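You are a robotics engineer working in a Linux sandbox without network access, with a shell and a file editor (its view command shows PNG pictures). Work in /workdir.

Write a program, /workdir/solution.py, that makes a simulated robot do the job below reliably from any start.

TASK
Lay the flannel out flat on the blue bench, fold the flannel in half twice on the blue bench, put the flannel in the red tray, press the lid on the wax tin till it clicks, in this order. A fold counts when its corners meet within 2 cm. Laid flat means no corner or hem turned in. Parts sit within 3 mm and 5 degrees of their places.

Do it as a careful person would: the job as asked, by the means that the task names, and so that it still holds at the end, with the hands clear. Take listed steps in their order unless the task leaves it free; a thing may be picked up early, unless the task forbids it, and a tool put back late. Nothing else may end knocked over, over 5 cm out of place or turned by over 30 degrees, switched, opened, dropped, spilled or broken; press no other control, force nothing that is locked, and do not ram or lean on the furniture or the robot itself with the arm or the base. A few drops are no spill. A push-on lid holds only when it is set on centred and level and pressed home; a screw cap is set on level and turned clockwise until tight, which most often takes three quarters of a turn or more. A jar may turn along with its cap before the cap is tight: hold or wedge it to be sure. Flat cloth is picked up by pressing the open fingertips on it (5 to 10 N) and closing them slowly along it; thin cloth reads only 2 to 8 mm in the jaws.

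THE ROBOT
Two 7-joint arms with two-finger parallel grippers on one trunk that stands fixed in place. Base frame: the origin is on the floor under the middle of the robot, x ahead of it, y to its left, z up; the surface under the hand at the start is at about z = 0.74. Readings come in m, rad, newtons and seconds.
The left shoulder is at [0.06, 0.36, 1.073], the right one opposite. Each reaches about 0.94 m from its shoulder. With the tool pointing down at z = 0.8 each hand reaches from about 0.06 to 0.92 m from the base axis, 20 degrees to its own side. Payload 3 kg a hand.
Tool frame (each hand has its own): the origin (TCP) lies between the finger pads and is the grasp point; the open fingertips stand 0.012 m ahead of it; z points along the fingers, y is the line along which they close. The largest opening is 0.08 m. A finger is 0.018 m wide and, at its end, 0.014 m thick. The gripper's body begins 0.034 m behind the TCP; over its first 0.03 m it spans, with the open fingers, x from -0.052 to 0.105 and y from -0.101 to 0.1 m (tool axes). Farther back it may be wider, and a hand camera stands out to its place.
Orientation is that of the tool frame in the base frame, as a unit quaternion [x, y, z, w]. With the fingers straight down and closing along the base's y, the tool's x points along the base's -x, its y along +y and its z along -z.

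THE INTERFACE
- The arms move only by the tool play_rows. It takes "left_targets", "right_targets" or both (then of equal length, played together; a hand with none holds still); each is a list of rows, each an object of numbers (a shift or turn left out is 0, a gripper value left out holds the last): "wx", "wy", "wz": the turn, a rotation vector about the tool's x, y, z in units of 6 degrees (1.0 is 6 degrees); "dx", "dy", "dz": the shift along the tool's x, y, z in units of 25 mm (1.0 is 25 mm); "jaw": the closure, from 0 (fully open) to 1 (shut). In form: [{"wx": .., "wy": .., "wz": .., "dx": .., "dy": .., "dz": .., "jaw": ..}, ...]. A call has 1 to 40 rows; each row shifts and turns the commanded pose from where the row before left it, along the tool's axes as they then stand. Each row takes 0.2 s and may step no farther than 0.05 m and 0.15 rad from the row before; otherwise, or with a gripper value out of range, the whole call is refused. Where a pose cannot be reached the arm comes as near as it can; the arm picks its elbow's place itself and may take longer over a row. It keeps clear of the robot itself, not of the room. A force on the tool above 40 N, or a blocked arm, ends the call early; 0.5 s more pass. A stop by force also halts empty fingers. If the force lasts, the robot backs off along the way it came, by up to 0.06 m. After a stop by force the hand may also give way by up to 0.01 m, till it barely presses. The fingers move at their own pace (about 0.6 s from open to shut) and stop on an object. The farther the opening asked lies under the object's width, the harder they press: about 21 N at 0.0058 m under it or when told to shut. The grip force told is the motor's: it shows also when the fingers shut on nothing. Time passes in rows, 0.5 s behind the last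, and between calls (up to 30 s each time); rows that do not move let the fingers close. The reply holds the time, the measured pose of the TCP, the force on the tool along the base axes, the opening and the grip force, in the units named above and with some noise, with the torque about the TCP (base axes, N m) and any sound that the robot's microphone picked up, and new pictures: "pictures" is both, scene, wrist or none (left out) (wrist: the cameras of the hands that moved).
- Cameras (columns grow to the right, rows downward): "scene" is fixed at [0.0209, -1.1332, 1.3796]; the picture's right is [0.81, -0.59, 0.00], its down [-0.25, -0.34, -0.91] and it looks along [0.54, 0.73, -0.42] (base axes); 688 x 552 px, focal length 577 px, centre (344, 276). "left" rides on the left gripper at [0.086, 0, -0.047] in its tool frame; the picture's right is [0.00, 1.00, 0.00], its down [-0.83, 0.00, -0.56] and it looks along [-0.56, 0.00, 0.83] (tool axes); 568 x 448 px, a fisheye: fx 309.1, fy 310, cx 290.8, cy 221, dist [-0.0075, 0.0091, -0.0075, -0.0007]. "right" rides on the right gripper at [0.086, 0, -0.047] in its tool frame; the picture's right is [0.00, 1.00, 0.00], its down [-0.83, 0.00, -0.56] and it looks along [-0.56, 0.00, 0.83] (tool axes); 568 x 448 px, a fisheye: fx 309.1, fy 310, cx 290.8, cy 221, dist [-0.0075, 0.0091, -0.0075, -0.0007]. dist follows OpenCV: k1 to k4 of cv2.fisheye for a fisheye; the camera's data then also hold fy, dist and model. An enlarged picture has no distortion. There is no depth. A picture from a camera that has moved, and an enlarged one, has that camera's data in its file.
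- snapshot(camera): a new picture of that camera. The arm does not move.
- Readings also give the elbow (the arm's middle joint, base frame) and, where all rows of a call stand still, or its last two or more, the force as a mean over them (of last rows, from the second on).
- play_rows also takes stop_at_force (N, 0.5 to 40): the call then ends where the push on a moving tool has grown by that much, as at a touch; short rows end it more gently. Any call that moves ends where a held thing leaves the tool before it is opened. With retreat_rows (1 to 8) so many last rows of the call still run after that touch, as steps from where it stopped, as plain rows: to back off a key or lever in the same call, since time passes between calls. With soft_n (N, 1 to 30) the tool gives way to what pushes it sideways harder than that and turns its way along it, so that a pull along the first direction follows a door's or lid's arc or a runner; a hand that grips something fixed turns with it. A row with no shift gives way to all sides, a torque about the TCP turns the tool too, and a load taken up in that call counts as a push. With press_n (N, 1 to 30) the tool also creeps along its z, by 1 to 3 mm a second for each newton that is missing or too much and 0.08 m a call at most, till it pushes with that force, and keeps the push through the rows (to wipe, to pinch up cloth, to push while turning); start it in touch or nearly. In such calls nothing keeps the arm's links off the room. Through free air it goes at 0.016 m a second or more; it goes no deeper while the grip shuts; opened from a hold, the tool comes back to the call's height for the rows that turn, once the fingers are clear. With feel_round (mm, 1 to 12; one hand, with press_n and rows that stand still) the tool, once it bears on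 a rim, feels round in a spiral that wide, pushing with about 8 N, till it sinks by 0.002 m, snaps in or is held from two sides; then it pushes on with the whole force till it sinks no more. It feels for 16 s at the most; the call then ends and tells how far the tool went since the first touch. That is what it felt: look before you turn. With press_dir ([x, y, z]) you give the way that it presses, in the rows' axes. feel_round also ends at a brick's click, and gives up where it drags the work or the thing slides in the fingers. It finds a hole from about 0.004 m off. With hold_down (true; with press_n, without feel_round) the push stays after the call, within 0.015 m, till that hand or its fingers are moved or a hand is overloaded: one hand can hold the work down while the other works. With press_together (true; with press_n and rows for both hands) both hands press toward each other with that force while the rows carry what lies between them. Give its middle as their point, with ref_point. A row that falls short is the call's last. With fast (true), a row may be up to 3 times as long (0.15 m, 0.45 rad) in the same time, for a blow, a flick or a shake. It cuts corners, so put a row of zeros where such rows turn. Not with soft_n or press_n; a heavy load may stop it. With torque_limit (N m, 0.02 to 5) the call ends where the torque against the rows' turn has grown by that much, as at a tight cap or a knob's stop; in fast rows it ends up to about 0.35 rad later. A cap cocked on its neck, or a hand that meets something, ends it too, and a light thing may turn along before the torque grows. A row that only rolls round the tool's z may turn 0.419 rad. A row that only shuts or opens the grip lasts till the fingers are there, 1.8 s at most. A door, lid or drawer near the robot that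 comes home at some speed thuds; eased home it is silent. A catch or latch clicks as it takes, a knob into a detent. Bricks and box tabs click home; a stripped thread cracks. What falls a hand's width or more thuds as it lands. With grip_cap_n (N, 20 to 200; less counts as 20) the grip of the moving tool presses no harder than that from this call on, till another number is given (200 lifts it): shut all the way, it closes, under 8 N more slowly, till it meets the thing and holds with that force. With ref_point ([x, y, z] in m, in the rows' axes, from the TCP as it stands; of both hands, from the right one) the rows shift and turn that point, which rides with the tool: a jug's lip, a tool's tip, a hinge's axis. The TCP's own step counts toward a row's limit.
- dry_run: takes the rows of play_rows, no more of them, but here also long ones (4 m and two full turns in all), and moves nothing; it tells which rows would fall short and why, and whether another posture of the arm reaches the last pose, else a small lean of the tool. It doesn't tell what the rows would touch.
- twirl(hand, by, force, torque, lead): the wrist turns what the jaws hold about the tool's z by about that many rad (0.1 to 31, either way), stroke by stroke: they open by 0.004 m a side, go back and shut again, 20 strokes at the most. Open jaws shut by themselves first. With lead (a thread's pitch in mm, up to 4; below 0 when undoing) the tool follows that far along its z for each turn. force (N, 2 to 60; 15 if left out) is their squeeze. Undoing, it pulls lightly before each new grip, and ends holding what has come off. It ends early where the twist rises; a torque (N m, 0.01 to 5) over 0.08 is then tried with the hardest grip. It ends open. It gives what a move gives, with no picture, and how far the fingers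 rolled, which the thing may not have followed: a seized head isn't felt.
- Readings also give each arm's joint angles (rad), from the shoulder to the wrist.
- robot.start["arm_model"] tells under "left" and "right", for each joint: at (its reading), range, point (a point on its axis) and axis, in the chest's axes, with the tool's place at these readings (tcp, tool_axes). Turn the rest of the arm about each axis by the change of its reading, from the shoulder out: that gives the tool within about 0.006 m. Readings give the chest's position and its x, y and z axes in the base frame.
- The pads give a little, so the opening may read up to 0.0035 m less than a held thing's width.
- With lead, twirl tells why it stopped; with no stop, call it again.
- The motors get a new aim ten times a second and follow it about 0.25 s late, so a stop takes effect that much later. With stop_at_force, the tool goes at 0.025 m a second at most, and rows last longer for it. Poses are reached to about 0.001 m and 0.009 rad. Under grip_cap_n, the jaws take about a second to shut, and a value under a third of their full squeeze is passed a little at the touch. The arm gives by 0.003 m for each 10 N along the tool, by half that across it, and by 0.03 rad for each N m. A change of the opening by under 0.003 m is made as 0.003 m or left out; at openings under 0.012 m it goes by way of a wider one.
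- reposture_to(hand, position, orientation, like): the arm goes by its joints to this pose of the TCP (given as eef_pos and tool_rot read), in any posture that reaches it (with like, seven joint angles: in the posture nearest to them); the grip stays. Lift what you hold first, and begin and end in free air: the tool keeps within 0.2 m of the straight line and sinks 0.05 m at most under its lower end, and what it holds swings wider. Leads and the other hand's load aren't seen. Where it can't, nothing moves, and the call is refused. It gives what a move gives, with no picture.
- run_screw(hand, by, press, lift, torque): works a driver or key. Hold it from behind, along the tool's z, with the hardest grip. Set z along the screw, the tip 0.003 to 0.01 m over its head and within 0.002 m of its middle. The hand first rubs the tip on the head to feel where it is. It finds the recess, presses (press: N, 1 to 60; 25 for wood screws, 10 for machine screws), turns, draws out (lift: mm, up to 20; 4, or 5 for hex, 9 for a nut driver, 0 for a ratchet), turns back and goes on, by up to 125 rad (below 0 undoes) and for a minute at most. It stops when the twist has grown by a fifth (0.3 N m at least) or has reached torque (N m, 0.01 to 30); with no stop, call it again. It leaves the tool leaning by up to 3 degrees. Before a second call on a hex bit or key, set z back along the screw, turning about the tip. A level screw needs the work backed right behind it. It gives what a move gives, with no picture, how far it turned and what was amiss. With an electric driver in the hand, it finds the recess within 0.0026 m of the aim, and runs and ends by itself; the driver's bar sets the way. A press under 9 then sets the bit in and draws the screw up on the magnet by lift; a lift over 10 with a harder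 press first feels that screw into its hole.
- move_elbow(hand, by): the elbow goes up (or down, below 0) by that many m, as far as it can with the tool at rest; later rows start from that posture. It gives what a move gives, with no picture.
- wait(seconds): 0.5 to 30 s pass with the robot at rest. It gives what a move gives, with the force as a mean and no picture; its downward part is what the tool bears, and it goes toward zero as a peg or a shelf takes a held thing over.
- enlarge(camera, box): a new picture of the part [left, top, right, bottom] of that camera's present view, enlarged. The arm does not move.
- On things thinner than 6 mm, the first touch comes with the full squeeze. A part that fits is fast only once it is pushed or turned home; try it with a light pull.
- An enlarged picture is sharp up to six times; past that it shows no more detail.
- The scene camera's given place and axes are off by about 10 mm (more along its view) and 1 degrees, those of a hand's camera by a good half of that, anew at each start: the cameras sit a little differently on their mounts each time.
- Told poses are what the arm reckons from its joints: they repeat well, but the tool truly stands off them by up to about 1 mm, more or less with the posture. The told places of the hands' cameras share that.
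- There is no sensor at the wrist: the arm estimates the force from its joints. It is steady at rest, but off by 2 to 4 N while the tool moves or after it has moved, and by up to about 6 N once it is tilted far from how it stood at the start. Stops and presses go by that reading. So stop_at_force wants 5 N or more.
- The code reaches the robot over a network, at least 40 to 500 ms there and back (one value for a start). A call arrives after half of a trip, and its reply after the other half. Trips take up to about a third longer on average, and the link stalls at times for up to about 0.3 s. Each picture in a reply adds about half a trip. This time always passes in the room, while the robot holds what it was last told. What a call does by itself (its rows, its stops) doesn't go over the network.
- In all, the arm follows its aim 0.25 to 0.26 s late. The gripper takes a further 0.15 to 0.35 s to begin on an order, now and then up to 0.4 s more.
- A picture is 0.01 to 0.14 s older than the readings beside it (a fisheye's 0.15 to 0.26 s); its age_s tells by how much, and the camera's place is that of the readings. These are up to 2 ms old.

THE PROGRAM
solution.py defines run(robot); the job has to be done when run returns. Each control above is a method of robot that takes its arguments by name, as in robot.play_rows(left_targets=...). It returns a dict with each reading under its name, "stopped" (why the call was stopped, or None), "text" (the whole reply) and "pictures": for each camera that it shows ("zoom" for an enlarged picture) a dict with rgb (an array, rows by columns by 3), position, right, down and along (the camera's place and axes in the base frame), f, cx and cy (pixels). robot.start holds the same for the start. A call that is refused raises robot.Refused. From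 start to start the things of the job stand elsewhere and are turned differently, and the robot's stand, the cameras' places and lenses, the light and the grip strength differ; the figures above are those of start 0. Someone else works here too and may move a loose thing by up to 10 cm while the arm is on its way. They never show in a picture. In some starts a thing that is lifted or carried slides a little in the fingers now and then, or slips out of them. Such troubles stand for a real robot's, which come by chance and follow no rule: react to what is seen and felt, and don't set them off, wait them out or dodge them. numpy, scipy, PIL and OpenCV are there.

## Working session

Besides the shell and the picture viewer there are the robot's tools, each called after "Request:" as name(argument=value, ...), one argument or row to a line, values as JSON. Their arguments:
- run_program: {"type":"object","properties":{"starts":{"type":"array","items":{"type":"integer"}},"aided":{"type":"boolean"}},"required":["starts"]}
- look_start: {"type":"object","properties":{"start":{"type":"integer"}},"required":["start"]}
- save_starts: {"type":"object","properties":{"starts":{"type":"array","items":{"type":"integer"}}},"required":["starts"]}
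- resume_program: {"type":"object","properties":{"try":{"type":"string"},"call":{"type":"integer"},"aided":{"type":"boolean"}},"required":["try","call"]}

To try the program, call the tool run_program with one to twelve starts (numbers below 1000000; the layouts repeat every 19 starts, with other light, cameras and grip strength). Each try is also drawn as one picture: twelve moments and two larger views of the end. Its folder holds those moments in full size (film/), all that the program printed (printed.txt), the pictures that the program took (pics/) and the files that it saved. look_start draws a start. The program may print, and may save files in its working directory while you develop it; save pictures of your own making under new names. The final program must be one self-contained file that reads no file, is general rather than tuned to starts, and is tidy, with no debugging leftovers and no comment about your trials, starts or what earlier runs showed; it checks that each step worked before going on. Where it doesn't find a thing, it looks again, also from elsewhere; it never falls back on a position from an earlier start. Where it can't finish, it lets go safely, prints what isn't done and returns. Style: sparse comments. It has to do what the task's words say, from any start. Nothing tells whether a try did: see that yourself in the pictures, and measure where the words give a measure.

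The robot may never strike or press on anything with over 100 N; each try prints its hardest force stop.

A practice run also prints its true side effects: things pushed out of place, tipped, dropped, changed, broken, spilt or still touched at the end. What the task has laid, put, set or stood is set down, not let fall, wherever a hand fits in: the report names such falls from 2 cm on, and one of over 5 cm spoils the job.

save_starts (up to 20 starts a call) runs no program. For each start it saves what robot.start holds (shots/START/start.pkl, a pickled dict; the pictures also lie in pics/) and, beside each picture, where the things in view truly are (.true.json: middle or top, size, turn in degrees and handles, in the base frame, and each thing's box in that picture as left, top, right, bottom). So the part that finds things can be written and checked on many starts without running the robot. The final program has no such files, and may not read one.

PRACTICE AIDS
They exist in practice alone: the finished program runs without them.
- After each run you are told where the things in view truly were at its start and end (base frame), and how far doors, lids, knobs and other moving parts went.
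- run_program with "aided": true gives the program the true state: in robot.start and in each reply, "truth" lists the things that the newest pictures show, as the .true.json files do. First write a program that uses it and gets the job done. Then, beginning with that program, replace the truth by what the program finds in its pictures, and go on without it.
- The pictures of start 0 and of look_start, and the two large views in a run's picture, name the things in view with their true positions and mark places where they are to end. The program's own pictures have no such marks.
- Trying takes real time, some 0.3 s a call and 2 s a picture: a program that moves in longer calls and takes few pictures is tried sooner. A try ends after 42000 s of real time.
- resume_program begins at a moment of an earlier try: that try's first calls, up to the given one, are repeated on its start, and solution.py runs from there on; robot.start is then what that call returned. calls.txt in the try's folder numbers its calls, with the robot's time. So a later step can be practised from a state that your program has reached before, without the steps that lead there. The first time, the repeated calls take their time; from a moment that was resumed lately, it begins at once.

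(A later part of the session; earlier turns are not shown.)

```bash
cd /workdir; cat src/b_vis.py src/c_find.py
```

```text
# ---------------------------------------------------------------- cameras

class View:
    """A hand camera's picture with its lens; mount corrects the told place (shift, turn) in the camera's axes."""

    def __init__(self, picture, hand, mount=None):
        self.rgb = np.ascontiguousarray(picture['rgb'])
        self.hand = hand
        self.k = np.array(picture['dist']) if picture.get('model') == 'fisheye' else None
        self.f = np.array([picture['f'], picture.get('fy', picture['f'])])
        self.c = np.array([picture['cx'], picture['cy']])
        self.above_fingers = self.c[1] + 0.29 * self.f[1]
        self.told_place = np.array(picture['position'], float)
        self.told_axes = Rotation.from_matrix(np.c_[picture['right'], picture['down'], picture['along']]).as_matrix()
        self.correct(np.zeros(6) if mount is None else mount)

    def correct(self, mount):
        self.place = self.told_place + self.told_axes @ mount[:3]
        self.axes = self.told_axes @ Rotation.from_rotvec(mount[3:6]).as_matrix()

    def bend(self, t):
        t2 = t * t
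        return t * (1 + t2 * (self.k[0] + t2 * (self.k[1] + t2 * (self.k[2] + t2 * self.k[3]))))

    def project(self, points):
        q = (np.asarray(points, float) - self.place) @ self.axes
        if self.k is None:
            scale = 1 / np.maximum(q[..., 2], 1e-6)
        else:
            r = np.hypot(q[..., 0], q[..., 1]) + 1e-12
            t = np.arctan2(r, q[..., 2])
            scale = np.where(t < 1.3, self.bend(t), 9.0) / r
        return q[..., :2] * scale[..., None] * self.f + self.c

    def rays(self, pixels):
        n = (np.asarray(pixels, float) - self.c) / self.f
        r = norm(n) + 1e-12
        t = np.arctan(r) if self.k is None else r.copy()
        for _ in range(0 if self.k is None else 4):
            t += r - self.bend(t)
        return np.concatenate([n * (np.sin(t) / r)[..., None], np.cos(t)[..., None]], -1) @ self.axes.T

    def hit(self, pixels, z):
        d = self.rays(pixels)
        return self.place + d * ((z - self.place[2]) / np.minimum(d[..., 2], -1e-3))[..., None]


class Grid:
    """A level raster over the bench; rows run along x, columns along y."""

    def __init__(self, low, high, step):
        self.low, self.step = np.array(low, float), step
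        self.shape = tuple(np.ceil((np.array(high) - self.low) / step).astype(int))
        self.xy = self.low + np.stack(np.mgrid[:self.shape[0], :self.shape[1]], -1) * step

    def at(self, cells):
        return self.low + np.asarray(cells, float)[..., ::-1] * self.step

    def cell(self, xy):
        return ((np.asarray(xy, float)[..., :2] - self.low) / self.step)[..., ::-1]

    def read(self, image, xy):
        c = np.rint(self.cell(xy)).astype(int)
        return image[np.clip(c[..., 1], 0, self.shape[0] - 1), np.clip(c[..., 0], 0, self.shape[1] - 1)]

    def warp(self, view, z, *images, lowest=None):
        """The images as seen from above on the level z, and where they cover the raster."""
        uv = view.project(np.dstack([self.xy, np.full(self.shape, z)])).astype(np.float32)
        h, w = view.rgb.shape[:2]
        seen = (uv[..., 0] > 1) & (uv[..., 0] < w - 2) & (uv[..., 1] > 1) & (uv[..., 1] < (lowest or h - 2))
        return (*(cv2.remap(image, uv[..., 0], uv[..., 1], cv2.INTER_LINEAR) for image in images), seen)


def tones(view, blur):
    """Yellowness and redness, both nearly independent of the brightness."""
    r, g, b = cv2.split(cv2.GaussianBlur(view.rgb.astype(np.float32), (0, 0), blur) + 6)
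    return ((r + g) / 2 - b) / ((r + g) / 2 + b), (r - g) / (r + g)


def disc(radius):
    return cv2.getStructuringElement(cv2.MORPH_ELLIPSE, (2 * int(radius) + 1,) * 2)


def grow(mask, radius):
    return cv2.dilate(mask.astype(np.uint8), disc(radius)) > 0


def shrink(mask, radius):
    return cv2.erode(mask.astype(np.uint8), disc(radius)) > 0


def largest(mask):
    n, labels, stats, _ = cv2.connectedComponentsWithStats(mask.astype(np.uint8), connectivity=4)
    return labels == 1 + np.argmax(stats[1:, 4]) if n > 1 else np.zeros(mask.shape, bool)


def local_mean(image, mask, sigma):
    w = mask.astype(np.float32)
    return cv2.GaussianBlur(image * w, (0, 0), sigma) / (cv2.GaussianBlur(w, (0, 0), sigma) + 1e-6)


def grain(view, grid, z):
    """The bench's fine mottling as seen from above, and where it is to be seen."""
    yellow, red = tones(view, 1.5)
    blue = ((yellow < -0.045) & (red < 0.02) & (view.rgb.max(2) > 45)).astype(np.float32)
    light, blue, seen = grid.warp(view, z, np.log(view.rgb.astype(np.float32).sum(2) + 10), blue)
    ok = shrink((blue > 0.99) & seen, 4).astype(np.float32)
    return np.clip((local_mean(light, ok, 1.0) - local_mean(light, ok, 5)) * ok, -0.03, 0.03), ok


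def match_grain(views, grid, z, reach):
    """Rows of (view, other view, likeness, pixel, other pixel) for patches of the bench that two views share."""
    maps = [grain(v, grid, z) for v in views]
    half, found = 20, []
    edge = half + reach
    cover = [cv2.blur(ok, (2 * half + 1,) * 2) for _, ok in maps]
    spots = [(i, j) for i in range(edge, grid.shape[0] - edge, 26) for j in range(edge, grid.shape[1] - edge, 26)]
    for a, b in ((a, b) for a in range(len(views)) for b in range(a)):
        for i, j in spots:
            if min(cover[a][i, j], cover[b][i, j]) < 0.85:
                continue
            score = cv2.matchTemplate(maps[b][0][i - edge:i + edge + 1, j - edge:j + edge + 1],
                                      maps[a][0][i - half:i + half + 1, j - half:j + half + 1], cv2.TM_CCOEFF_NORMED)
            _, best, _, (u, v) = cv2.minMaxLoc(score)
            if best < 0.3 or not (0 < u < 2 * reach and 0 < v < 2 * reach):
                continue
            du, dv = ((p - m) / (2 * (2 * best - p - m) + 1e-9) for m, p in
                      ((score[v, u - 1], score[v, u + 1]), (score[v - 1, u], score[v + 1, u])))
            here, there = grid.at([[j, i], [j + u + du - reach, i + v + dv - reach]])
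            found.append((a, b, best, *views[a].project([*here, z]), *views[b].project([*there, z])))
    return np.array(found).reshape(-1, 7)


def calibrate(views):
    """The mounts of both hand cameras, from how their views of the bench's grain fit together."""
    grid = Grid([0.2, -0.8], [1.05, 0.6], 0.002)
    spread = np.array(([0.005] * 3 + [0.01] * 3) * 2)
    x = np.zeros(12)

    def mount(x):
        mounts = dict(zip(HANDS, (x * spread).reshape(2, 6)))
        for v in views:
            v.correct(mounts[v.hand])
        return mounts

    def gaps(x):
        mount(x)
        out = np.zeros((len(pairs), 2))
        for n, v in enumerate(views):
            for side, sign in ((0, 1), (1, -1)):
                pick = pairs[:, side] == n
                out[pick] += sign * v.hit(pairs[pick, 3 + 2 * side:5 + 2 * side], BENCH)[:, :2]
        return out * pairs[:, 2:3]

    for reach, scale in ((20, 0.003), (8, 0.001), (3, 0.0006)):
        mount(x)
        pairs = match_grain(views, grid, BENCH, reach)
        if len(pairs) < 30:
            break
        x = least_squares(lambda x: np.r_[gaps(x).ravel() / scale, 0.6 * x], x, loss='cauchy').x
    log('CAL', len(pairs), (norm(gaps(x)) < 0.001).sum(), repr(x * spread))  # DBG
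    return mount(x)


# ---------------------------------------------------------------- finding things

def around(image, radius, n=16):
    """The image's values on a circle round each cell."""
    size = image.shape[::-1]
    return np.array([cv2.warpAffine(image, np.float32([[1, 0, -u], [0, 1, -v]]), size, borderMode=cv2.BORDER_REPLICATE)
                     for u, v in radius * heading(np.arange(n) * 360 / n)])


def best_cell(score, grid, seen, radius):
    score = np.where(shrink(seen, radius / grid.step), cv2.GaussianBlur(score, (0, 0), 0.8), -1)
    _, best, _, cell = cv2.minMaxLoc(score)
    return grid.at(cell), best


def spot_lid(view, grid, z):
    """The place of the lid's pale ring on the level z, and how well it shows."""
    light, seen = grid.warp(view, z, np.log(view.rgb[..., 0].astype(np.float32) + 20))
    inner, ring, outer = (around(light, (LID_RING + d) / grid.step) for d in (-0.006, 0, 0.0055))
    return best_cell(np.sort(ring - np.maximum(inner, outer), 0)[3:9].mean(0), grid, seen, 0.02)


def spot_tin(view, grid, z):
    """The place of the amber wax on the level z, and how well it shows."""
    yellow, seen = grid.warp(view, z, tones(view, 0.6)[0])
    yellow = np.clip(yellow, -0.05, 0.25)
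    inner, outer = (around(yellow, (TIN_RADIUS + d) / grid.step) for d in (-0.007, 0.006))
    step = np.minimum(inner, np.minimum(inner.min(0), yellow) + 0.05) - outer
    return best_cell(np.sort(step, 0)[3:9].mean(0), grid, seen, 0.025)


def tray_evidence(views, grid):
    """Positive where the views show red on the level of the tray's rim, negative where they show the bench."""
    red, blue = np.zeros((2,) + grid.shape, np.float32)
    for view in views:
        yellowness, redness = tones(view, 0.7)
        r, g, b = cv2.split(view.rgb.astype(np.float32))
        masks = (redness > 0.12) & (g - b < 0.3 * (r - g)) & (r > 40), (yellowness < -0.03) & (redness < 0.02) & (b > 45)
        *masks, seen = grid.warp(view, BENCH + TRAY_RIM, *np.float32(masks), lowest=view.above_fingers)
        red, blue = np.maximum(red, masks[0] * seen), np.maximum(blue, masks[1] * seen)
    return red * (1 - blue) - 0.5 * blue


def find_tray(evidence, grid):
    """The square that takes in most evidence: middle, turn and the share of it seen red."""
    side = round(TRAY_SIZE / grid.step) | 1

    def fit(turn):
        square = cv2.warpAffine(np.pad(np.ones((side, side), np.float32), side // 4),
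                                cv2.getRotationMatrix2D((side // 2 + side // 4,) * 2, turn, 1), (side + side // 4 * 2,) * 2)
        _, best, _, cell = cv2.minMaxLoc(cv2.filter2D(evidence, -1, square, borderType=cv2.BORDER_CONSTANT))
        return best / side ** 2 - 2e-5 * abs(turn), tuple(grid.at(cell)), turn

    turn = max(map(fit, range(-42, 46, 6)))[2]
    share, middle, turn = max(map(fit, range(turn - 3, turn + 4)))
    log('TRAY %.2f' % share, np.array(middle), turn)  # DBG
    return np.array(middle), turn, share


def near_edge(*looks):
    """The x of the bench's near edge: the straight border that shows in the same place in every look."""
    grid = Grid([0.15, -0.6], [0.55, 0.3], 0.002)
    profiles = []
    for views in looks:
        steps = []
        for view in views:
            light, seen = grid.warp(view, BENCH, np.log(view.rgb.astype(np.float32) + 15))
            step = np.zeros(grid.shape)
            step[2:-2] = np.abs(light[4:] - light[:-4]).mean(2)
            steps.append(np.ma.array(step, mask=~shrink(seen, 3)))
        steps = np.ma.concatenate(steps, 1)
        profiles.append(np.where(steps.count(1) > 100, np.ma.median(steps, 1).filled(0), 0))
    profile = np.min(profiles, 0)
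    strong = np.flatnonzero((profile > 0.6 * profile.max()) & (profile == maximum_filter1d(profile, 9)))
    log('EDGE', profile.max(), np.max(np.where(abs(np.arange(len(profile)) - strong[-1]) > 8, profile, 0)))  # DBG
    return grid.low[0] + strong[-1] * grid.step + 0.008


def cloth_share(view):
    """For each pixel, how far it is flannel: 0.5 on the outline."""
    yellow, red = tones(view, 0.6)
    sure = largest((yellow > 0.33) & (red < 0.2))
    n, labels = cv2.connectedComponents(shrink((yellow > 0.14) & (red < 0.2), 1).astype(np.uint8), connectivity=4)
    core = (np.bincount(labels[sure], minlength=n) > 30)[labels] & (labels > 0)
    if core.sum() < 50:
        return np.zeros(yellow.shape, np.float32)
    _, g, b = cv2.split(cv2.GaussianBlur(view.rgb.astype(np.float32), (0, 0), 0.6))
    inner, near = shrink(core, 1), grow(core, 4)
    high, low = (local_mean(g - b, mask, 4) for mask in (inner, ~near))
    return np.maximum(np.clip((g - b - low) / np.maximum(high - low, 15), 0, 1) * near, inner).astype(np.float32)


def outline(mask, grid):
    """The mask's outer border as points 1 mm apart, anticlockwise seen from above."""
    found = cv2.findContours(mask.astype(np.uint8), cv2.RETR_EXTERNAL, cv2.CHAIN_APPROX_NONE)[0]
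    p = gaussian_filter1d(grid.at(max(found, key=len)[:, 0]), 1.0, axis=0, mode='wrap')
    if cross(p, np.roll(p, -1, 0)).sum() < 0:
        p = p[::-1]
    p = np.vstack([p, p[:1]])
    s = np.r_[0, np.cumsum(norm(np.diff(p, axis=0)))]
    t = np.arange(0, s[-1], 0.001)
    return np.c_[np.interp(t, s, p[:, 0]), np.interp(t, s, p[:, 1])]


class Tip:
    """A convex point of an outline; arms run back and ahead from it."""

    def __init__(self, line, index):
        n = len(line)
        back, ahead = (fit_line(line[(index + way * np.arange(3, 20)) % n]) for way in (-1, 1))
        self.index = index
        self.arms = {-1: back[1], 1: ahead[1]}
        self.angle = np.degrees(np.arccos(np.clip(back[1] @ ahead[1], -1, 1)))
        self.point = meet(back, ahead) if 40 < self.angle < 140 else line[index]
        self.blunt = norm(line[(index + np.arange(-4, 5)) % n] - self.point).min()
        self.wavy = max(back[2], ahead[2])
        self.square = 78 < self.angle < 106 and self.blunt < 0.003 and self.wavy < 0.00045


class Cloth:
    """The flannel's footprint: what all the views that cover a spot show as flannel."""

    def __init__(self, views, z):
        self.z, self.views = z, views
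        self.shares = shares = [cloth_share(v) for v in views]
        spots = np.vstack([v.hit(np.argwhere(s > 0.5)[::23, ::-1], z)[:, :2] for v, s in zip(views, shares)])
        spots = spots[norm(spots - [0.6, -0.1]) < 0.8]
        self.area, self.whole = 0.0, False
        if len(spots) < 20:
            return
        self.grid = Grid(spots.min(0) - 0.03, spots.max(0) + 0.03, 0.001)
        share, covered = np.ones(self.grid.shape, np.float32), np.zeros(self.grid.shape, bool)
        for view, s in zip(views, shares):
            s, seen = self.grid.warp(view, z, s, lowest=view.above_fingers)
            share = np.where(seen, np.minimum(share, s), share)
            covered |= seen
        self.mask = largest((share > 0.5) & covered)
        self.area = self.mask.sum() * 1e-6
        if self.area < 0.003:
            return
        self.whole = not (grow(self.mask, 2) & ~covered).any()
        self.middle = self.grid.xy[self.mask].mean(0)
        self.depth = cv2.distanceTransform(self.mask.astype(np.uint8), cv2.DIST_L2, 3) * 0.001
        self.line = line = outline(self.mask, self.grid)
        a, b = line - np.roll(line, 9, 0), np.roll(line, -9, 0) - line
        self.along = unit(a + b)
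        self.bend = gaussian_filter1d(np.arctan2(cross(a, b), (a * b).sum(1)), 1.0, mode='wrap')
        peaks = (self.bend > 0.6) & (self.bend == maximum_filter1d(self.bend, 13, mode='wrap'))
        self.tips = [Tip(line, i) for i in np.flatnonzero(peaks)]

    def still_there(self, views, margin):
        """Whether newer views still show flannel all over the footprint."""
        for view in views:
            yellow, seen = self.grid.warp(view, self.z, tones(view, 1.0)[0], lowest=view.above_fingers)
            bare = (self.depth > margin) & seen & (yellow < 0)
            bare.sum() > 50 and log('BARE', bare.sum())  # DBG
            if bare.sum() > 300:
                return False
        return True

    def hem(self, tip, way):
        """How many mm the outline runs on from a tip without a sharp turn."""
        ahead = (tip.index + way * np.arange(14, 380)) % len(self.line)
        heads = self.along[ahead] * way
        so_far = unit(self.line[ahead] - tip.point)
        off = (heads * so_far).sum(1) < np.cos(np.radians(32))
        off[:-8] &= off[8:]
        return 14 + (int(np.argmax(off)) if off.any() else len(off))

    def under(self, p):
        """How far inside the outline both open fingertips come down."""
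        return self.grid.read(self.depth, fingertips(p)).min()

    def quad(self):
        """The corners of the four straight sides that fit the outline best, and how far it strays from them."""
        box = cv2.boxPoints(cv2.minAreaRect((self.line * 1000).astype(np.float32))).astype(float) / 1000
        corners = box if cross(box[1] - box[0], box[2] - box[1]) > 0 else box[::-1]
        for _ in range(2):
            away = np.array([to_segment(self.line, a, b) for a, b in zip(corners, np.roll(corners, -1, 0))])
            plain = norm(self.line[:, None] - corners).min(1) > 0.012
            sides = [self.line[plain & (away.argmin(0) == k)] for k in range(4)]
            if min(map(len, sides)) < 20:
                return corners, 1.0
            lines = [fit_line(side) for side in sides]
            corners = np.array([meet(lines[k - 1], lines[k]) for k in range(4)])
        away = np.array([to_segment(self.line, a, b) for a, b in zip(corners, np.roll(corners, -1, 0))])
        return corners, away.min(0).max()

    def curl(self, corner):
        """How far the cloth's corner falls short of where its hems point, and how high it stands."""
        k = norm(self.line - corner).argmin()
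        hems = [fit_line(self.line[(k + way * np.arange(24, 65)) % len(self.line)]) for way in (-1, 1)]
        point, out = meet(*hems), -unit(hems[0][1] + hems[1][1])
        grid = Grid(corner - 0.03, corner + 0.03, 0.0005)
        slants, reaches = [], []
        for view, share in zip(self.views, self.shares):
            share, seen = grid.warp(view, self.z, share, lowest=view.above_fingers)
            if seen.all() and share.max() > 0.5:
                slants.append((point - view.place[:2]) @ out / (view.place[2] - self.z))
                reaches.append(((grid.xy - point) @ out)[largest(share > 0.5)].max())
        if len(slants) < 2 or np.ptp(slants) < 0.3:
            return norm(self.line - point).min(), 0.0
        height, reach = np.polyfit(slants, reaches, 1)
        return -reach, height


def fingertips(p):
    return p[:2] + np.outer([-1, 1], (PINCH / 2 + 0.003) * heading(p[3] + 90))


def fit_ring(view, image, rough, z, radius, edge):
    """The circle (x, y, radius) of a bright ring, or of a bright disc's edge, on the level z, or None."""
    rays = heading(np.arange(0, 360, 5.0))
    radii = radius + np.arange(-0.005, 0.005, 0.0001)
    circle = np.r_[rough, radius]
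    for _ in range(2):
        spots = circle[:2] + radii[:, None] * rays[:, None]
        uv = view.project(np.dstack([spots, np.full(spots.shape[:2], z)])).astype(np.float32)
        profile = cv2.remap(image, uv[..., 0], uv[..., 1], cv2.INTER_LINEAR)
        strength = gaussian_filter1d(-profile if edge else profile, 5, axis=1, order=int(edge), mode='nearest')
        rim = spots[np.arange(len(rays)), strength.argmax(1)]
        circle = least_squares(lambda c: (norm(rim - c[:2]) - c[2]) / 0.0002, circle, loss='cauchy', x_scale=0.001).x
    scatter = np.median(abs(norm(rim - circle[:2]) - circle[2]))
    log('RING', circle, scatter.round(5))  # DBG
    return circle if scatter < 0.0005 and abs(circle[2] - radius) < 0.003 else None


def find_lid(view, near, z, within=0.11):
    rough, score = spot_lid(view, Grid(near - within, near + within, 0.001), z)
    return fit_ring(view, view.rgb[..., 0].astype(np.float32), rough, z, LID_RING, False) if score > 0.06 else None


def find_tin(view, near, z, within=0.11):
    rough, score = spot_tin(view, Grid(near - within, near + within, 0.001), z)
    return fit_ring(view, tones(view, 0.6)[0], rough, z, TIN_RADIUS - 0.001, True) if score > 0.15 else None
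```

```bash
cd /workdir; cat src/d_plan.py
```

```text
# ---------------------------------------------------------------- planning

# A grasp is a spot and the direction along which the fingers close. It lies this far from an edge
# that runs beside the fingers, and this far from one that the outer finger stands on.
BESIDE, BEYOND = 0.012, PINCH / 2 + 0.0105
# A corner that is pinched may stay turned in, so the fingers keep this much farther off.
SPARED = 0.03
# A corner that falls this far short of its place is turned in.
BLUNT = 0.0135


class Bench:
    """What is known of the bench: its near edge and where the tray, the tin and the lid stand."""

    grid = Grid([0.2, -0.78], [1.02, 0.52], 0.002)

    def __init__(self, edge):
        self.edge = edge
        self.tray = self.tin = self.lid = None

    def update(self, views):
        """Takes in new views; forgets the tray's place where they speak against it."""
        right_side = Grid([self.edge, -0.75], [0.92, 0.15], 0.002)
        for name, spot, height, least in (('lid', spot_lid, LID_HEIGHT, 0.06), ('tin', spot_tin, TIN_HEIGHT, 0.2)):
            place, score = max((spot(v, right_side, BENCH + height) for v in views), key=lambda found: found[1])
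            if score > least:
                setattr(self, name, place)
        self.update_tray(views)
        if self.tray:
            self.map_room()

    def update_tray(self, views):
        grid = Grid([self.edge, -0.3], [1.0, 0.6], 0.002)
        evidence = tray_evidence(views, grid)
        middle, turn, share = find_tray(evidence, grid)
        self.tray and log('TRAYFIT %.3f' % (share - evidence[self.to_tray(grid.xy) < 0].mean()))  # DBG
        if share > 0.85:
            self.tray = middle, turn
        elif self.tray and share > evidence[self.to_tray(grid.xy) < 0].mean() + 0.07:
            self.tray = None

    def map_room(self):
        """Maps the room for cloth on the bench, and for fingers, which also fit into the tray."""
        to_tray = self.to_tray(self.grid.xy)
        small = [norm(self.grid.xy - p) - LID_RADIUS for p in (self.tin, self.lid) if p is not None]
        self.room = np.minimum.reduce([to_tray] + small)
        self.finger_room = np.minimum.reduce([np.abs(to_tray + 0.007) - 0.007, self.grid.xy[..., 0] - self.edge + 0.005] + small)

    def to_tray(self, xy):
        middle, turn = self.tray
        d = np.abs((xy - middle) @ heading(np.array([turn, turn + 90])).T) - TRAY_SIZE / 2
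        return norm(np.maximum(d, 0)) + np.minimum(d.max(-1), 0)

    def fingers_fit(self, p):
        tips = p[:2] + np.outer(np.linspace(-1, 1, 5), (PINCH / 2 + 0.008) * heading(p[3] + 90))
        return self.grid.read(self.finger_room, tips).min() > 0.014

    def in_reach(self, poses):
        """Whether the hands get there, and keep off the wall behind the bench."""
        return all(p[0] < self.edge + BENCH_DEPTH - 0.13 and spare_reach(h, p[:2], p[2], leaning(h, p)[4]) > 0
                   for h, p in poses.items())

    def free_spot(self):
        """The middle of the freest patch along the bench's edge."""
        middles = Grid([self.edge + 0.14, -0.25], [self.edge + 0.2, 0.05], 0.01).xy.reshape(-1, 2)
        patch = np.array(list(product(np.linspace(-0.1, 0.1, 6), np.linspace(-0.15, 0.15, 8))))
        room = self.grid.read(self.room, middles[:, None] + patch).min(1)
        return middles[np.argmax(ease(room, 0.03) - 2 * middles[:, 0] + middles[:, 1])]

    def sites(self, pair, size, turns, way, then, lead, run_up, overrun=0.0):
        """Where to let go of a piece that is dragged along way * heading(turn), as pairs, the best first.

        size is the piece's length and width, lead how far it reaches ahead of the hands; then are
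        the spots (behind the hands, to their left) that the left and the right hand are likely to
        pinch next, and overrun is how far the fingers go on once they have let go.
        """
        length, width = size
        middles = Grid([self.edge, -0.45], [min(0.84, self.edge + BENCH_DEPTH - 0.14), 0.12], 0.006).xy.reshape(-1, 2)
        across = np.linspace(-width / 2, width / 2, 10)
        piece = np.array([(u, v) for u in np.linspace(lead - length, lead, 10) for v in across])
        trail = np.array([(lead - length - u, v) for u in np.arange(0.025, run_up + 0.01, 0.025) for v in across])
        fingers = []
        for hand, yaw in zip(HANDS, pair.yaws):
            outward = SIDE[hand] * (pair.span + pair.slack() * np.array([0, 1])) / 2
            fingers += [(u, v) + t * heading(yaw + 90) for u in {overrun, 0, -0.025, -0.05} for v in outward for t in (-0.031, 0, 0.031)]
        found = []
        for turn in turns:
            axes = np.array([way * heading(turn), heading(turn + 90)])
            last = np.outer([1, -1], (pair.span + pair.slack()) / 2 * axes[1])
            spare, later = (np.min([spare_reach(h, middles + p, TOUCH) for h, p in zip(HANDS, spots)], 0)
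                            for spots in (last, np.array(then) * [-1, 1] @ axes))
            for hand in HANDS:
                start = middles - (length + 0.05) * axes[0] + SIDE[hand] * pair.span / 2 * axes[1]
                later = np.minimum(later, np.max([spare_reach(hand, start, TOUCH + length, lean) for lean in (-30, 0, 30)], 0))
            ok = np.flatnonzero(spare > 0.002)
            spots = middles[ok, None] + np.array(fingers) @ axes
            ok = ok[np.minimum(self.grid.read(self.room, spots), spots[..., 0] - self.edge + 0.012).min(1) > 0.005]
            if not len(ok):
                continue
            spots = middles[ok, None] + piece @ axes
            room = np.minimum(self.grid.read(self.room, spots), spots[..., 0] - self.edge - 0.008)
            swept = self.grid.read(self.room, middles[ok, None] + trail @ axes).min(1)
            score = (ease(room.min(1), 0.012) + np.minimum(room, 0).sum(1) / 0.05 + 0.5 * ease(swept, 0.012)
                     + 0.3 * ease(spare[ok], 0.015) + 0.3 * ease(later[ok], 0.015)
                     - 0.004 * abs(turn) - 1.5 * spots[..., 0].min(1) - 0.8 * np.abs(middles[ok, 1]))
            k = np.argmax(score)
            found.append((score[k], pair.but(middle=middles[ok[k]], turn=turn)))
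            found[-1][1].__class__.told = {**getattr(Pair, 'told', {}), turn: (score[k], middles[ok[k]], turn, way, pair.span, 'room', room[k].min(), swept[k], 'spare', spare[ok[k]], later[ok[k]])}  # DBG
        [log('SITE', *[a if isinstance(a, str) else np.round(a, 3) for a in Pair.told[p.turn]]) for _, p in sorted(found, key=lambda site: -site[0])[:1]]  # DBG
        return [site for _, site in sorted(found, key=lambda site: -site[0])]

    def fitting(self, cloth, *grasps):
        """The pair that takes two grasps, if the arms can."""
        poses = sorted((pose(spot, TOUCH, bearing(closing) - 90) for spot, closing in grasps), key=lambda p: -p[1])
        if not all(cloth.under(p) > 0.004 and self.fingers_fit(p) for p in poses):
            return None
        for order in (poses, poses[::-1]):
            pair = Pair.of(*order)
            # Each camera points away from the other hand, or at the robot.
            pair.yaws = wrap(pair.yaws + [70, -70], 180) - [70, -70]
            if (all(spare_reach(h, p[:2], TOUCH) > 0.001 for h, p in zip(HANDS, order))
                    and pair.clear() and pair.but(span=pair.span - 0.8 * pair.slack()).clear()):
                return pair
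        return None


def ease(margin, scale):
    """Rises with a margin and levels off at 0 once there is plenty of it."""
    x = margin / scale
    return np.where(x > 0, -np.exp(-np.abs(x)), x - 1)


def corner_grasps(tip, way):
    """The grasps at a corner that close along and across the hem that runs the given way."""
    hem, side = tip.arms[way], tip.arms[-way]
    start = tip.point + hem * SPARED
    return (start + hem * BEYOND + side * BESIDE, hem), (start + hem * BESIDE + side * BEYOND, side)


def edge_grasps(cloth, index):
    """The grasps at a point of the outline that close along and across it."""
    point, along = (a[index % len(a)] for a in (cloth.line, cloth.along))
    inward = heading(bearing(along) + 90)
    return (point + inward * BESIDE, along), (point + inward * BEYOND, inward)


def whole_hem_holds(cloth):
    """Holds at two clean corners with a hem between them, as (merit, grasp, other grasp)."""
    corners = [tip for tip in cloth.tips if tip.square]
    for tip, end, way in product(corners, corners, (-1, 1)):
        run, length = cloth.hem(tip, way), (end.index - tip.index) * way % len(cloth.line)
        if length < run + 15 and abs(length / 1000 - CLOTH) < 0.03:
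            merit = 1.0 - 200 * (tip.wavy + end.wavy) + min(run, 330) / 1000
            for (i, a), (j, b) in product(enumerate(corner_grasps(tip, way)), enumerate(corner_grasps(end, -way))):
                yield merit - (0.4 if i != j else 0.1 * (1 - i)), a, b


def hem_holds(cloth):
    """Holds on a straight stretch of the outline that runs from a tip; a clean corner is best."""
    for tip, way in product(cloth.tips, (-1, 1)):
        for length in range(min(cloth.hem(tip, way), 330) - 45, 170, -10):
            stretch = cloth.line[(tip.index + way * np.arange(20, length + 20)) % len(cloth.line)]
            if tip.square:
                first, merit = corner_grasps(tip, way), min(cloth.hem(tip, -way), 100) / 2000
            elif to_segment(stretch, stretch[0], stretch[-1]).max() < 0.008:
                first, merit = (edge_grasps(cloth, tip.index + way * 55)[0], edge_grasps(cloth, tip.index + way * 40)[1]), -0.08
            else:
                continue
            for a, b, bonus in zip(first, edge_grasps(cloth, tip.index + way * length), (0, 0.03)):
                yield merit + bonus + length / 1000, a, b


def rim_grasps(cloth):
    """Grasps just inside the outline, as (merit, grasp); those at corners are best."""
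    ends = [(t.index, 0.095 if t.square else 0.02) for t in cloth.tips] + [(k, 0) for k in range(0, len(cloth.line), 40)]
    inside = cloth.grid.xy[::2, ::2][cloth.depth[::2, ::2] > 0.009]
    corners = np.array([t.point for t in cloth.tips if t.square]).reshape(-1, 2)
    for k, bonus in ends:
        near = inside[norm(inside - cloth.line[k]) < 0.075]
        for closing in heading(np.arange(0, 180, 30)):
            tips = near[:, None] + np.outer([-1, 1], (PINCH / 2 + 0.003) * closing)
            spared = (norm(tips[:, :, None] - corners) > SPARED + 0.008).all((1, 2))
            fit = near[spared & (cloth.grid.read(cloth.depth, tips).min(1) > 0.009)]
            if len(fit):
                away = norm(fit - cloth.line[k])
                yield bonus - away.min(), (fit[away.argmin()], closing)


def rim_holds(cloth):
    """Holds well apart on the rim; on a wide footprint, both on one side of it."""
    grasps = list(rim_grasps(cloth))
    for i, (merit, a) in enumerate(grasps):
        for other, b in grasps[:i]:
            apart = norm(a[0] - b[0])
            if 0.13 < apart < 0.36:
                athwart = max(cloth.grid.read(cloth.depth, (a[0] + b[0]) / 2) - 0.04, 0) * (cloth.area > 0.62 * CLOTH ** 2)
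                yield 0.3 * min(apart, 0.28) + merit + other - 3 * athwart, a, b


def folded(cloth, folds):
    """The footprint's corners, a long side first, if it is that of the flannel laid flat and folded so many times."""
    corners, stray = cloth.quad()
    sides = norm(np.roll(corners, -1, 0) - corners)
    first = int(sides[1::2].sum() > sides[::2].sum())
    corners, sides = np.roll(corners, -first, 0), np.roll(sides, -first)
    blunt = max(norm(cloth.line - c).min() for c in corners)
    off = sides - CLOTH * np.tile([(1, 1), (1, 0.5), (0.5, 0.5)][folds], 2)
    skew = abs(norm(corners[0] - corners[2]) - norm(corners[1] - corners[3]))
    log('SHAPE', folds, 'off', off, 'stray %.4f blunt %.4f skew %.4f area %.3f' % (stray, blunt, skew, cloth.area / CLOTH ** 2), corners.round(3).tolist())  # DBG
    fine = -0.016 < off.min() and off.max() < 0.012 and stray < 0.0115 and skew < 0.025 and blunt < BLUNT
    return corners if fine else None


def corner_fault(cloth, corners):
    """How far the worst corner is turned in, going by its own hems and by the whole outline."""
    faults = [(cloth.curl(c)[0] + norm(cloth.line - c).min()) / 2 for c in corners]
    log('CORNERS', np.array(faults), np.array([cloth.curl(c)[1] for c in corners]))  # DBG
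    return max(faults)


def turned_corner(cloth):
    """Where a corner belongs that is turned in a little, on a flannel that else lies flat."""
    corners, stray = cloth.quad()
    blunt = np.array([norm(cloth.line - c).min() for c in corners])
    square = np.abs(norm(np.roll(corners, -1, 0) - corners) - CLOTH).max() < 0.025
    if square and stray < 0.025 and BLUNT < blunt.max() < 0.03:
        return corners[blunt.argmax()]
```

```bash
cd /workdir; sed -n 1,300p src/e_job.py
```

```text
# ---------------------------------------------------------------- looking round

LOOK = 1.08
HOVER = 0.84


class Cell:
    """The robot at its bench: moves the empty hands about and keeps track of what stands where."""

    def __init__(self, robot):
        self.arms = Arms(robot)
        self.mounts = dict.fromkeys(HANDS)
        self.bench = None
        self.spot = np.array([0.55, -0.11])

    def views(self, reply):
        return [View(reply['pictures'][h], h, self.mounts[h]) for h in HANDS if h in reply['pictures']]

    def route(self, pair, z):
        """The empty hands' way to a pair, by way of a wider span where they would meet."""
        now, height = self.arms.pair(), self.arms.height()
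        path, safe = [], max(height, HOVER)
        if min(self.arms.place(h)[2] for h in HANDS) < HOVER - 0.01:
            path.append(now.at(safe))
        direct = now.sweep(pair, safe, z)
        if min(body_gap(*poses.values()) for poses in direct) > min(0.02, pair.gap() - 0.001):
            return path + direct
        first, second = (p.but(span=max(p.span, 0.27)) for p in (now, pair))
        return path + now.sweep(first, safe, safe) + first.sweep(second, safe, z) + second.sweep(pair, z, z)

    def look(self, pair, z=LOOK, opening=PINCH):
        for tries_left in (2, 1, 0):
            reply = self.arms.move(*self.route(pair, z), rest=1, opening=opening, pictures='wrist')
            if not (reply['stopped'] and tries_left):
                break
            self.arms.part()
        return self.views(reply if reply['pictures'] else self.arms.stay(HANDS, 1, pictures='wrist'))

    def begin(self):
        views = self.views(self.arms.state)
        views += self.look(Pair([0.40, -0.1], 0, 0.56, [0, 0]), 1.12)
        views += self.look(Pair(self.spot, 0, 0.3, [-90, 90]))
        self.mounts = calibrate(views)
        self.bench = Bench(near_edge(views[2:4], views[4:]))
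        self.bench.update(views[2:])
        self.find_things()
        log('BENCH', self.bench.edge, self.bench.tray, self.bench.tin, self.bench.lid)  # DBG
        pickle.dump((self.mounts, BENCH, self.bench.edge, self.bench.tray, self.bench.tin, self.bench.lid), open('cal.pkl', 'wb'))  # DBG

    def find_things(self):
        bench = self.bench
        for x, y in ((0.40, -0.1), (0.55, -0.15), (0.45, 0.0), (0.5, -0.25)):
            if all(thing is not None for thing in (bench.tray, bench.tin, bench.lid)):
                return
            bench.update(self.look(Pair([x, y], 0, 0.6, [0, 0]), 1.14))
        if bench.tray is None:
            raise GiveUp('the tray is not to be seen')

    def survey(self, thickness=0.002):
        """The flannel as it lies, seen whole from above."""
        for shift in ((0, 0), (0, 0), (0, 0.15), (0, -0.3), (-0.12, 0.15), (0.2, 0)):
            self.spot = np.clip(self.spot + shift, [0.4, -0.3], [0.62, 0.25])
            views = self.look(Pair(self.spot, 0, 0.3, [-90, 90]))
            self.bench.update(views)
            if self.bench.tray is None:
                self.find_things()
            cloth = Cloth(views, BENCH + thickness)
            if cloth.area > 0.003:
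                self.spot = cloth.middle
                if cloth.whole:
                    self.arms.elbows_out()
                    return cloth
        raise GiveUp('the flannel is not to be seen whole')


# ---------------------------------------------------------------- the flannel

LOOSE, FLAT, HALF, QUARTER, STOWED = range(-1, 4)
RIM, HEM, WHOLE_HEM = range(3)
STEPS = ('laying the flannel flat', 'the first fold', 'the second fold', 'putting it in the tray', 'pressing the lid on')
ROUNDS = 40
CREASE, FOLD_PINCH, INSIDE, SWEEP = 0.005, 0.037, 0.006, 0.046


class Flannel:
    def __init__(self, cell):
        self.cell, self.arms, self.bench = cell, cell.arms, cell.bench
        self.stage = LOOSE
        self.last_hold = self.last_line = self.crease = None
        self.may_repeat = self.stuck = self.wiped = self.pinched = self.lifted = False
        self.doubled = self.crumpled = self.curled = 0
        self.missed = []
        self.one_layer = self.alarm = None

    # Handling

    def press(self, hands, force):
        """Presses the fingertips down till they sink no farther."""
        arms = self.arms
        for _ in range(6):
            before = {h: arms.place(h)[2] for h in hands}
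            arms.stay(hands, 3, press_n=force)
            if all(z - arms.place(h)[2] < 0.0006 and arms.force(h)[2] > 0.4 * force for h, z in before.items()):
                break

    def touch_down(self, poses, force):
        self.arms.move(poses, step=0.005, stop_at_force=9)
        self.press(poses, force)

    def reach_down(self, pair, hands, force):
        """From above a pair's place, sets the fingertips on the cloth."""
        reply = self.arms.move(*({h: pair.at(TOUCH + z)[h] for h in hands} for z in (0.04, 0.02, 0.012)))
        if not reply['stopped']:
            self.touch_down({h: pair.at(TOUCH)[h] for h in hands}, force)
        if reply['stopped'] or max(self.arms.place(h)[2] for h in hands) > TOUCH + 0.018:
            self.missed += [pair.at(0)[h][:2] for h in hands]
            raise Mishap('something is in the way of the fingers')

    def hover(self, pair, cloth, opening):
        views = self.cell.look(pair, HOVER, opening)
        # A tall heap can look moved from close by, so the same lie is not doubted twice.
        doubted = self.alarm is not None and norm(cloth.middle - self.alarm) < 0.003
        if not (doubted or cloth.still_there(views, 0.018 if self.stage == LOOSE else 0.007)):
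            self.alarm = cloth.middle
            raise Mishap('the flannel has moved')

    def narrowed(self, pair):
        """The pair drawn in by as much as its pinches will take up."""
        return pair.but(span=pair.span - min(pair.slack(), max(pair.gap() - 0.014, 0)))

    def approach(self, pair):
        return self.cell.route(pair, HOVER) + [pair.at(TOUCH), self.narrowed(pair).at(TOUCH)]

    def pinch(self, pair, cloth, hands=HANDS, force=7, opening=PINCH):
        """Presses the open fingertips on the cloth and closes them along it."""
        arms, spots = self.arms, pair.at(0)
        self.hover(pair, cloth, opening)
        self.reach_down(pair, hands, force)
        self.pinched = True
        if len(hands) == 2:
            pair = self.narrowed(pair)
            arms.slide(pair.at(0), force)
        for _ in range(3):
            if min(arms.force(h)[2] for h in hands) < force / 2:
                self.press(hands, force)
            steps = int(max(map(arms.width, hands)) / 0.007)
            rows = {h: [dict(jaw=closure(o * (o > 0.016))) for o in np.linspace(arms.width(h), 0, steps + 2)[1:]] for h in hands}
            if not arms.play(rows, grip_cap_n=20)['stopped']:
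                break
        arms.move({h: pair.at(TOUCH + 0.025)[h] for h in hands})
        empty = [h for h in hands if h not in self.holding()]
        if empty:
            self.missed += [spots[h][:2] for h in empty]
            raise Mishap('a pinch has missed')
        return pair

    def pinch_layers(self, pair, cloth):
        """One hand lifts the crease, which raises an arch in both open hems; the other takes that arch."""
        arms = self.arms
        first, second = sorted(HANDS, key=lambda h: -pair.at(0)[h][:2] @ self.crease)

        def heights(*z):
            return {h: pair.at(TOUCH + z)[h] for h, z in zip((first, second), z)}

        self.pinch(pair, cloth, [first], 8)
        log('FIRST', arms.width(first), self.one_layer)  # DBG
        arms.move(heights(0.04, 0.015))
        arms.move(heights(0.055, 0.015), step=0.02)
        arms.stay(HANDS, 1, pictures='wrist')  # DBG
        arms.play({second: [dict(jaw=closure(o)) for o in (0.038, 0.031, 0.024, 0.017, 0.0105, 0.0105, 0.0105)]}, grip_cap_n=200)
        # Pressing down with the jaws not quite shut seats the outer layer on the inner one.
        arms.move(heights(0.012, 0.01), step=0.02)
        arms.move(heights(0.003, 0.003), step=0.005, stop_at_force=9)
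        self.press([second], 6)
        arms.jaws([second], 0, grip_cap_n=20)
        self.carry(heights(0.06, 0.06))
        log('LAYERS', first, arms.width(first), arms.width(second), self.one_layer)  # DBG
        if min(map(arms.width, HANDS)) < 1.3 * self.one_layer:
            raise Mishap('the lower layer has stayed behind')

    def holding(self):
        return [h for h in HANDS if 0.0012 < self.arms.width(h) < 0.03]

    def carry(self, *path, **options):
        reply = self.arms.move(*path, **options)
        self.lifted |= max(p[2] for p in path[-1].values()) > TOUCH + 0.07
        if not set(path[0]) <= set(self.holding()):
            raise Mishap('a hand has lost the flannel')
        if reply['stopped'] and 'stop_at_force' not in options:
            raise Mishap(reply['stopped'])
        return reply

    def tighten(self, pair, z):
        """Widens the span till the cloth is taut; returns the pair at which it just is."""
        self.carry(pair.but(span=0.45).at(z), step=0.005, stop_at_force=6)
        left, right = (self.arms.force(h)[:2] @ heading(pair.turn + 90) for h in HANDS)
        pull = max(right - left, 0) / 2
        log('TAUT', self.arms.pair().span, pull, 'was', pair.span)  # DBG
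        return pair.but(span=max(self.arms.pair().span - 0.003 - min(pull / 700, 0.02), pair.span - 0.004))

    def track(self, end, way, profile):
        """(pair, z) on the way to a pair's place; the profile lists (distance to go, height)."""
        return [(end.but(middle=end.middle - way * heading(end.turn) * d), TOUCH + z) for d, z in profile]

    def to_edge(self, end):
        """How far back from a pair's place both hands are off the bench."""
        return (end.middle[0] - self.bench.edge + abs(heading(end.turn)[1]) * end.span / 2) / heading(end.turn)[0]

    def path(self, pair, z, track):
        return pair.sweep(track[0][0], z, track[0][1]) + [p.at(z) for p, z in track[1:]]

    def lay(self, track, step):
        """Drags the hanging cloth down along a track."""
        self.carry(*self.path(self.arms.pair(), self.arms.height(), track[:1]), rest=3)
        self.stage > LOOSE and self.arms.stay(HANDS, 1, pictures='wrist')  # DBG
        self.carry(*(p.at(z) for p, z in track[1:]), step=step)
        self.stage > LOOSE and self.arms.stay(HANDS, 1, pictures='wrist')  # DBG

    def leave_crease(self, ahead, tip_over):
        """Opens the leading fingers alone; tipping the crease over with the others evens the layers out."""
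        arms = self.arms
        arms.jaws_beside(HANDS, 0.03, -ahead)
        start = {h: arms.pose(h) for h in HANDS}
        if tip_over:
            arms.move(*({h: p + np.r_[d * ahead, z, 0, 0] for h, p in start.items()} for d, z in ((0.012, 0), (0.022, -0.008))),
                      step=0.006, stop_at_force=12)
        arms.move({h: arms.pose(h) + [0, 0, 0.06, 0, 0] for h in HANDS})

    def smooth_out(self, pair):
        """Lets go with the fingertips pressed down and slides them on, which draws the pinched ridges flat."""
        self.arms.jaws(HANDS, 0.013)
        self.touch_down(self.arms.pair().at(TOUCH), 7)
        self.arms.jaws(HANDS, PINCH + 0.01)
        self.arms.slide(pair.at(0), 7)

    def lay_aside(self):
        """Lays the hanging cloth on a free part of the bench: across it from one hand, along it from two."""
        arms, high = self.arms, TOUCH + 0.43
        self.cell.spot = spot = self.bench.free_spot()
        self.last_hold = self.last_line = None
        for _ in range(3):
            held, now = self.holding(), arms.pair()
            way = np.array([1.0, 0] if len(held) == 2 else [0, 0.9])
            level = now.but(turn=0, span=min(now.span, 0.28) if len(held) == 2 else 0.34)
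            middle = spot - [0, sum(SIDE[h] for h in held) * level.span / 2]
            top, low, last = ({h: level.but(middle=middle + d * way).at(z if h in held else max(z, HOVER))[h] for h in HANDS}
                              for d, z in ((-0.11, high), (0.11, TOUCH + 0.04), (0.13, TOUCH + 0.018)))
            arms.move(now.at(high), *now.sweep(Pair.of(*top.values()), high, high), rest=2)
            if all(norm(arms.place(h) - top[h][:3]) < 0.05 for h in held):
                arms.move(low, last, step=0.035)
            if all(arms.place(h)[0] > self.bench.edge + 0.08 and arms.place(h)[2] < TOUCH + 0.045 for h in self.holding()):
                return
            if len(self.holding()) == 2:
                arms.jaws(['left'], PINCH)
            arms.part()
        raise GiveUp('the arms are blocked')

    def let_go(self):
        """Sets down what the hands still hold."""
        arms, held = self.arms, self.holding()
        if held and self.lifted:
            self.lay_aside()
        elif held:
            arms.move({h: np.r_[arms.place(h)[:2], TOUCH + 0.012, arms.pose(h)[3], 0] for h in held}, stop_at_force=12)
        if min(map(arms.width, HANDS)) < PINCH - 0.005:
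            arms.jaws(HANDS, PINCH)

    # Spreading

    def fresh(self, spot):
        return all(norm(spot - miss) > 0.018 for miss in self.missed[-6:])

    def holds(self, cloth):
        """Holds as (kind, whether it was held last, grasp, other grasp), the best first."""
        found = [(merit - 1, RIM, a, b) for merit, a, b in rim_holds(cloth)]
        if cloth.area > 0.25 * CLOTH ** 2:
            found += [(merit, HEM, a, b) for merit, a, b in hem_holds(cloth)]
            found += [(merit, WHOLE_HEM, a, b) for merit, a, b in whole_hem_holds(cloth)]
        ranked = []
        for merit, kind, a, b in found:
            # The edge that was held last may be a fold; hems run from the point that hung lowest.
            away = 0.2
            if self.last_line is not None:
                first, second = self.last_line
                away = max(abs(cross(grasp[0] - first, unit(second - first))) for grasp in (a, b))
            again = away < 0.06
            repeat = self.may_repeat and kind == WHOLE_HEM and cloth.area > 0.88 * CLOTH ** 2
            if self.fresh(a[0]) and self.fresh(b[0]) and (repeat or not again):
                ranked.append((merit - 0.25 * again + 0.4 * away * (kind != WHOLE_HEM), kind, again, a, b))
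        return [hold[1:] for hold in sorted(ranked, key=lambda hold: -hold[0])]

    def choose_hold(self, cloth):
        """The best pair to pinch with that the arms can take, its kind and whether it was held last."""
        tried = []
        for kind, again, a, b in self.holds(cloth):
            pair = self.bench.fitting(cloth, a, b)
            if pair is None or len(tried) > 12 or any(pair.like(other) for other in tried):
                continue
```

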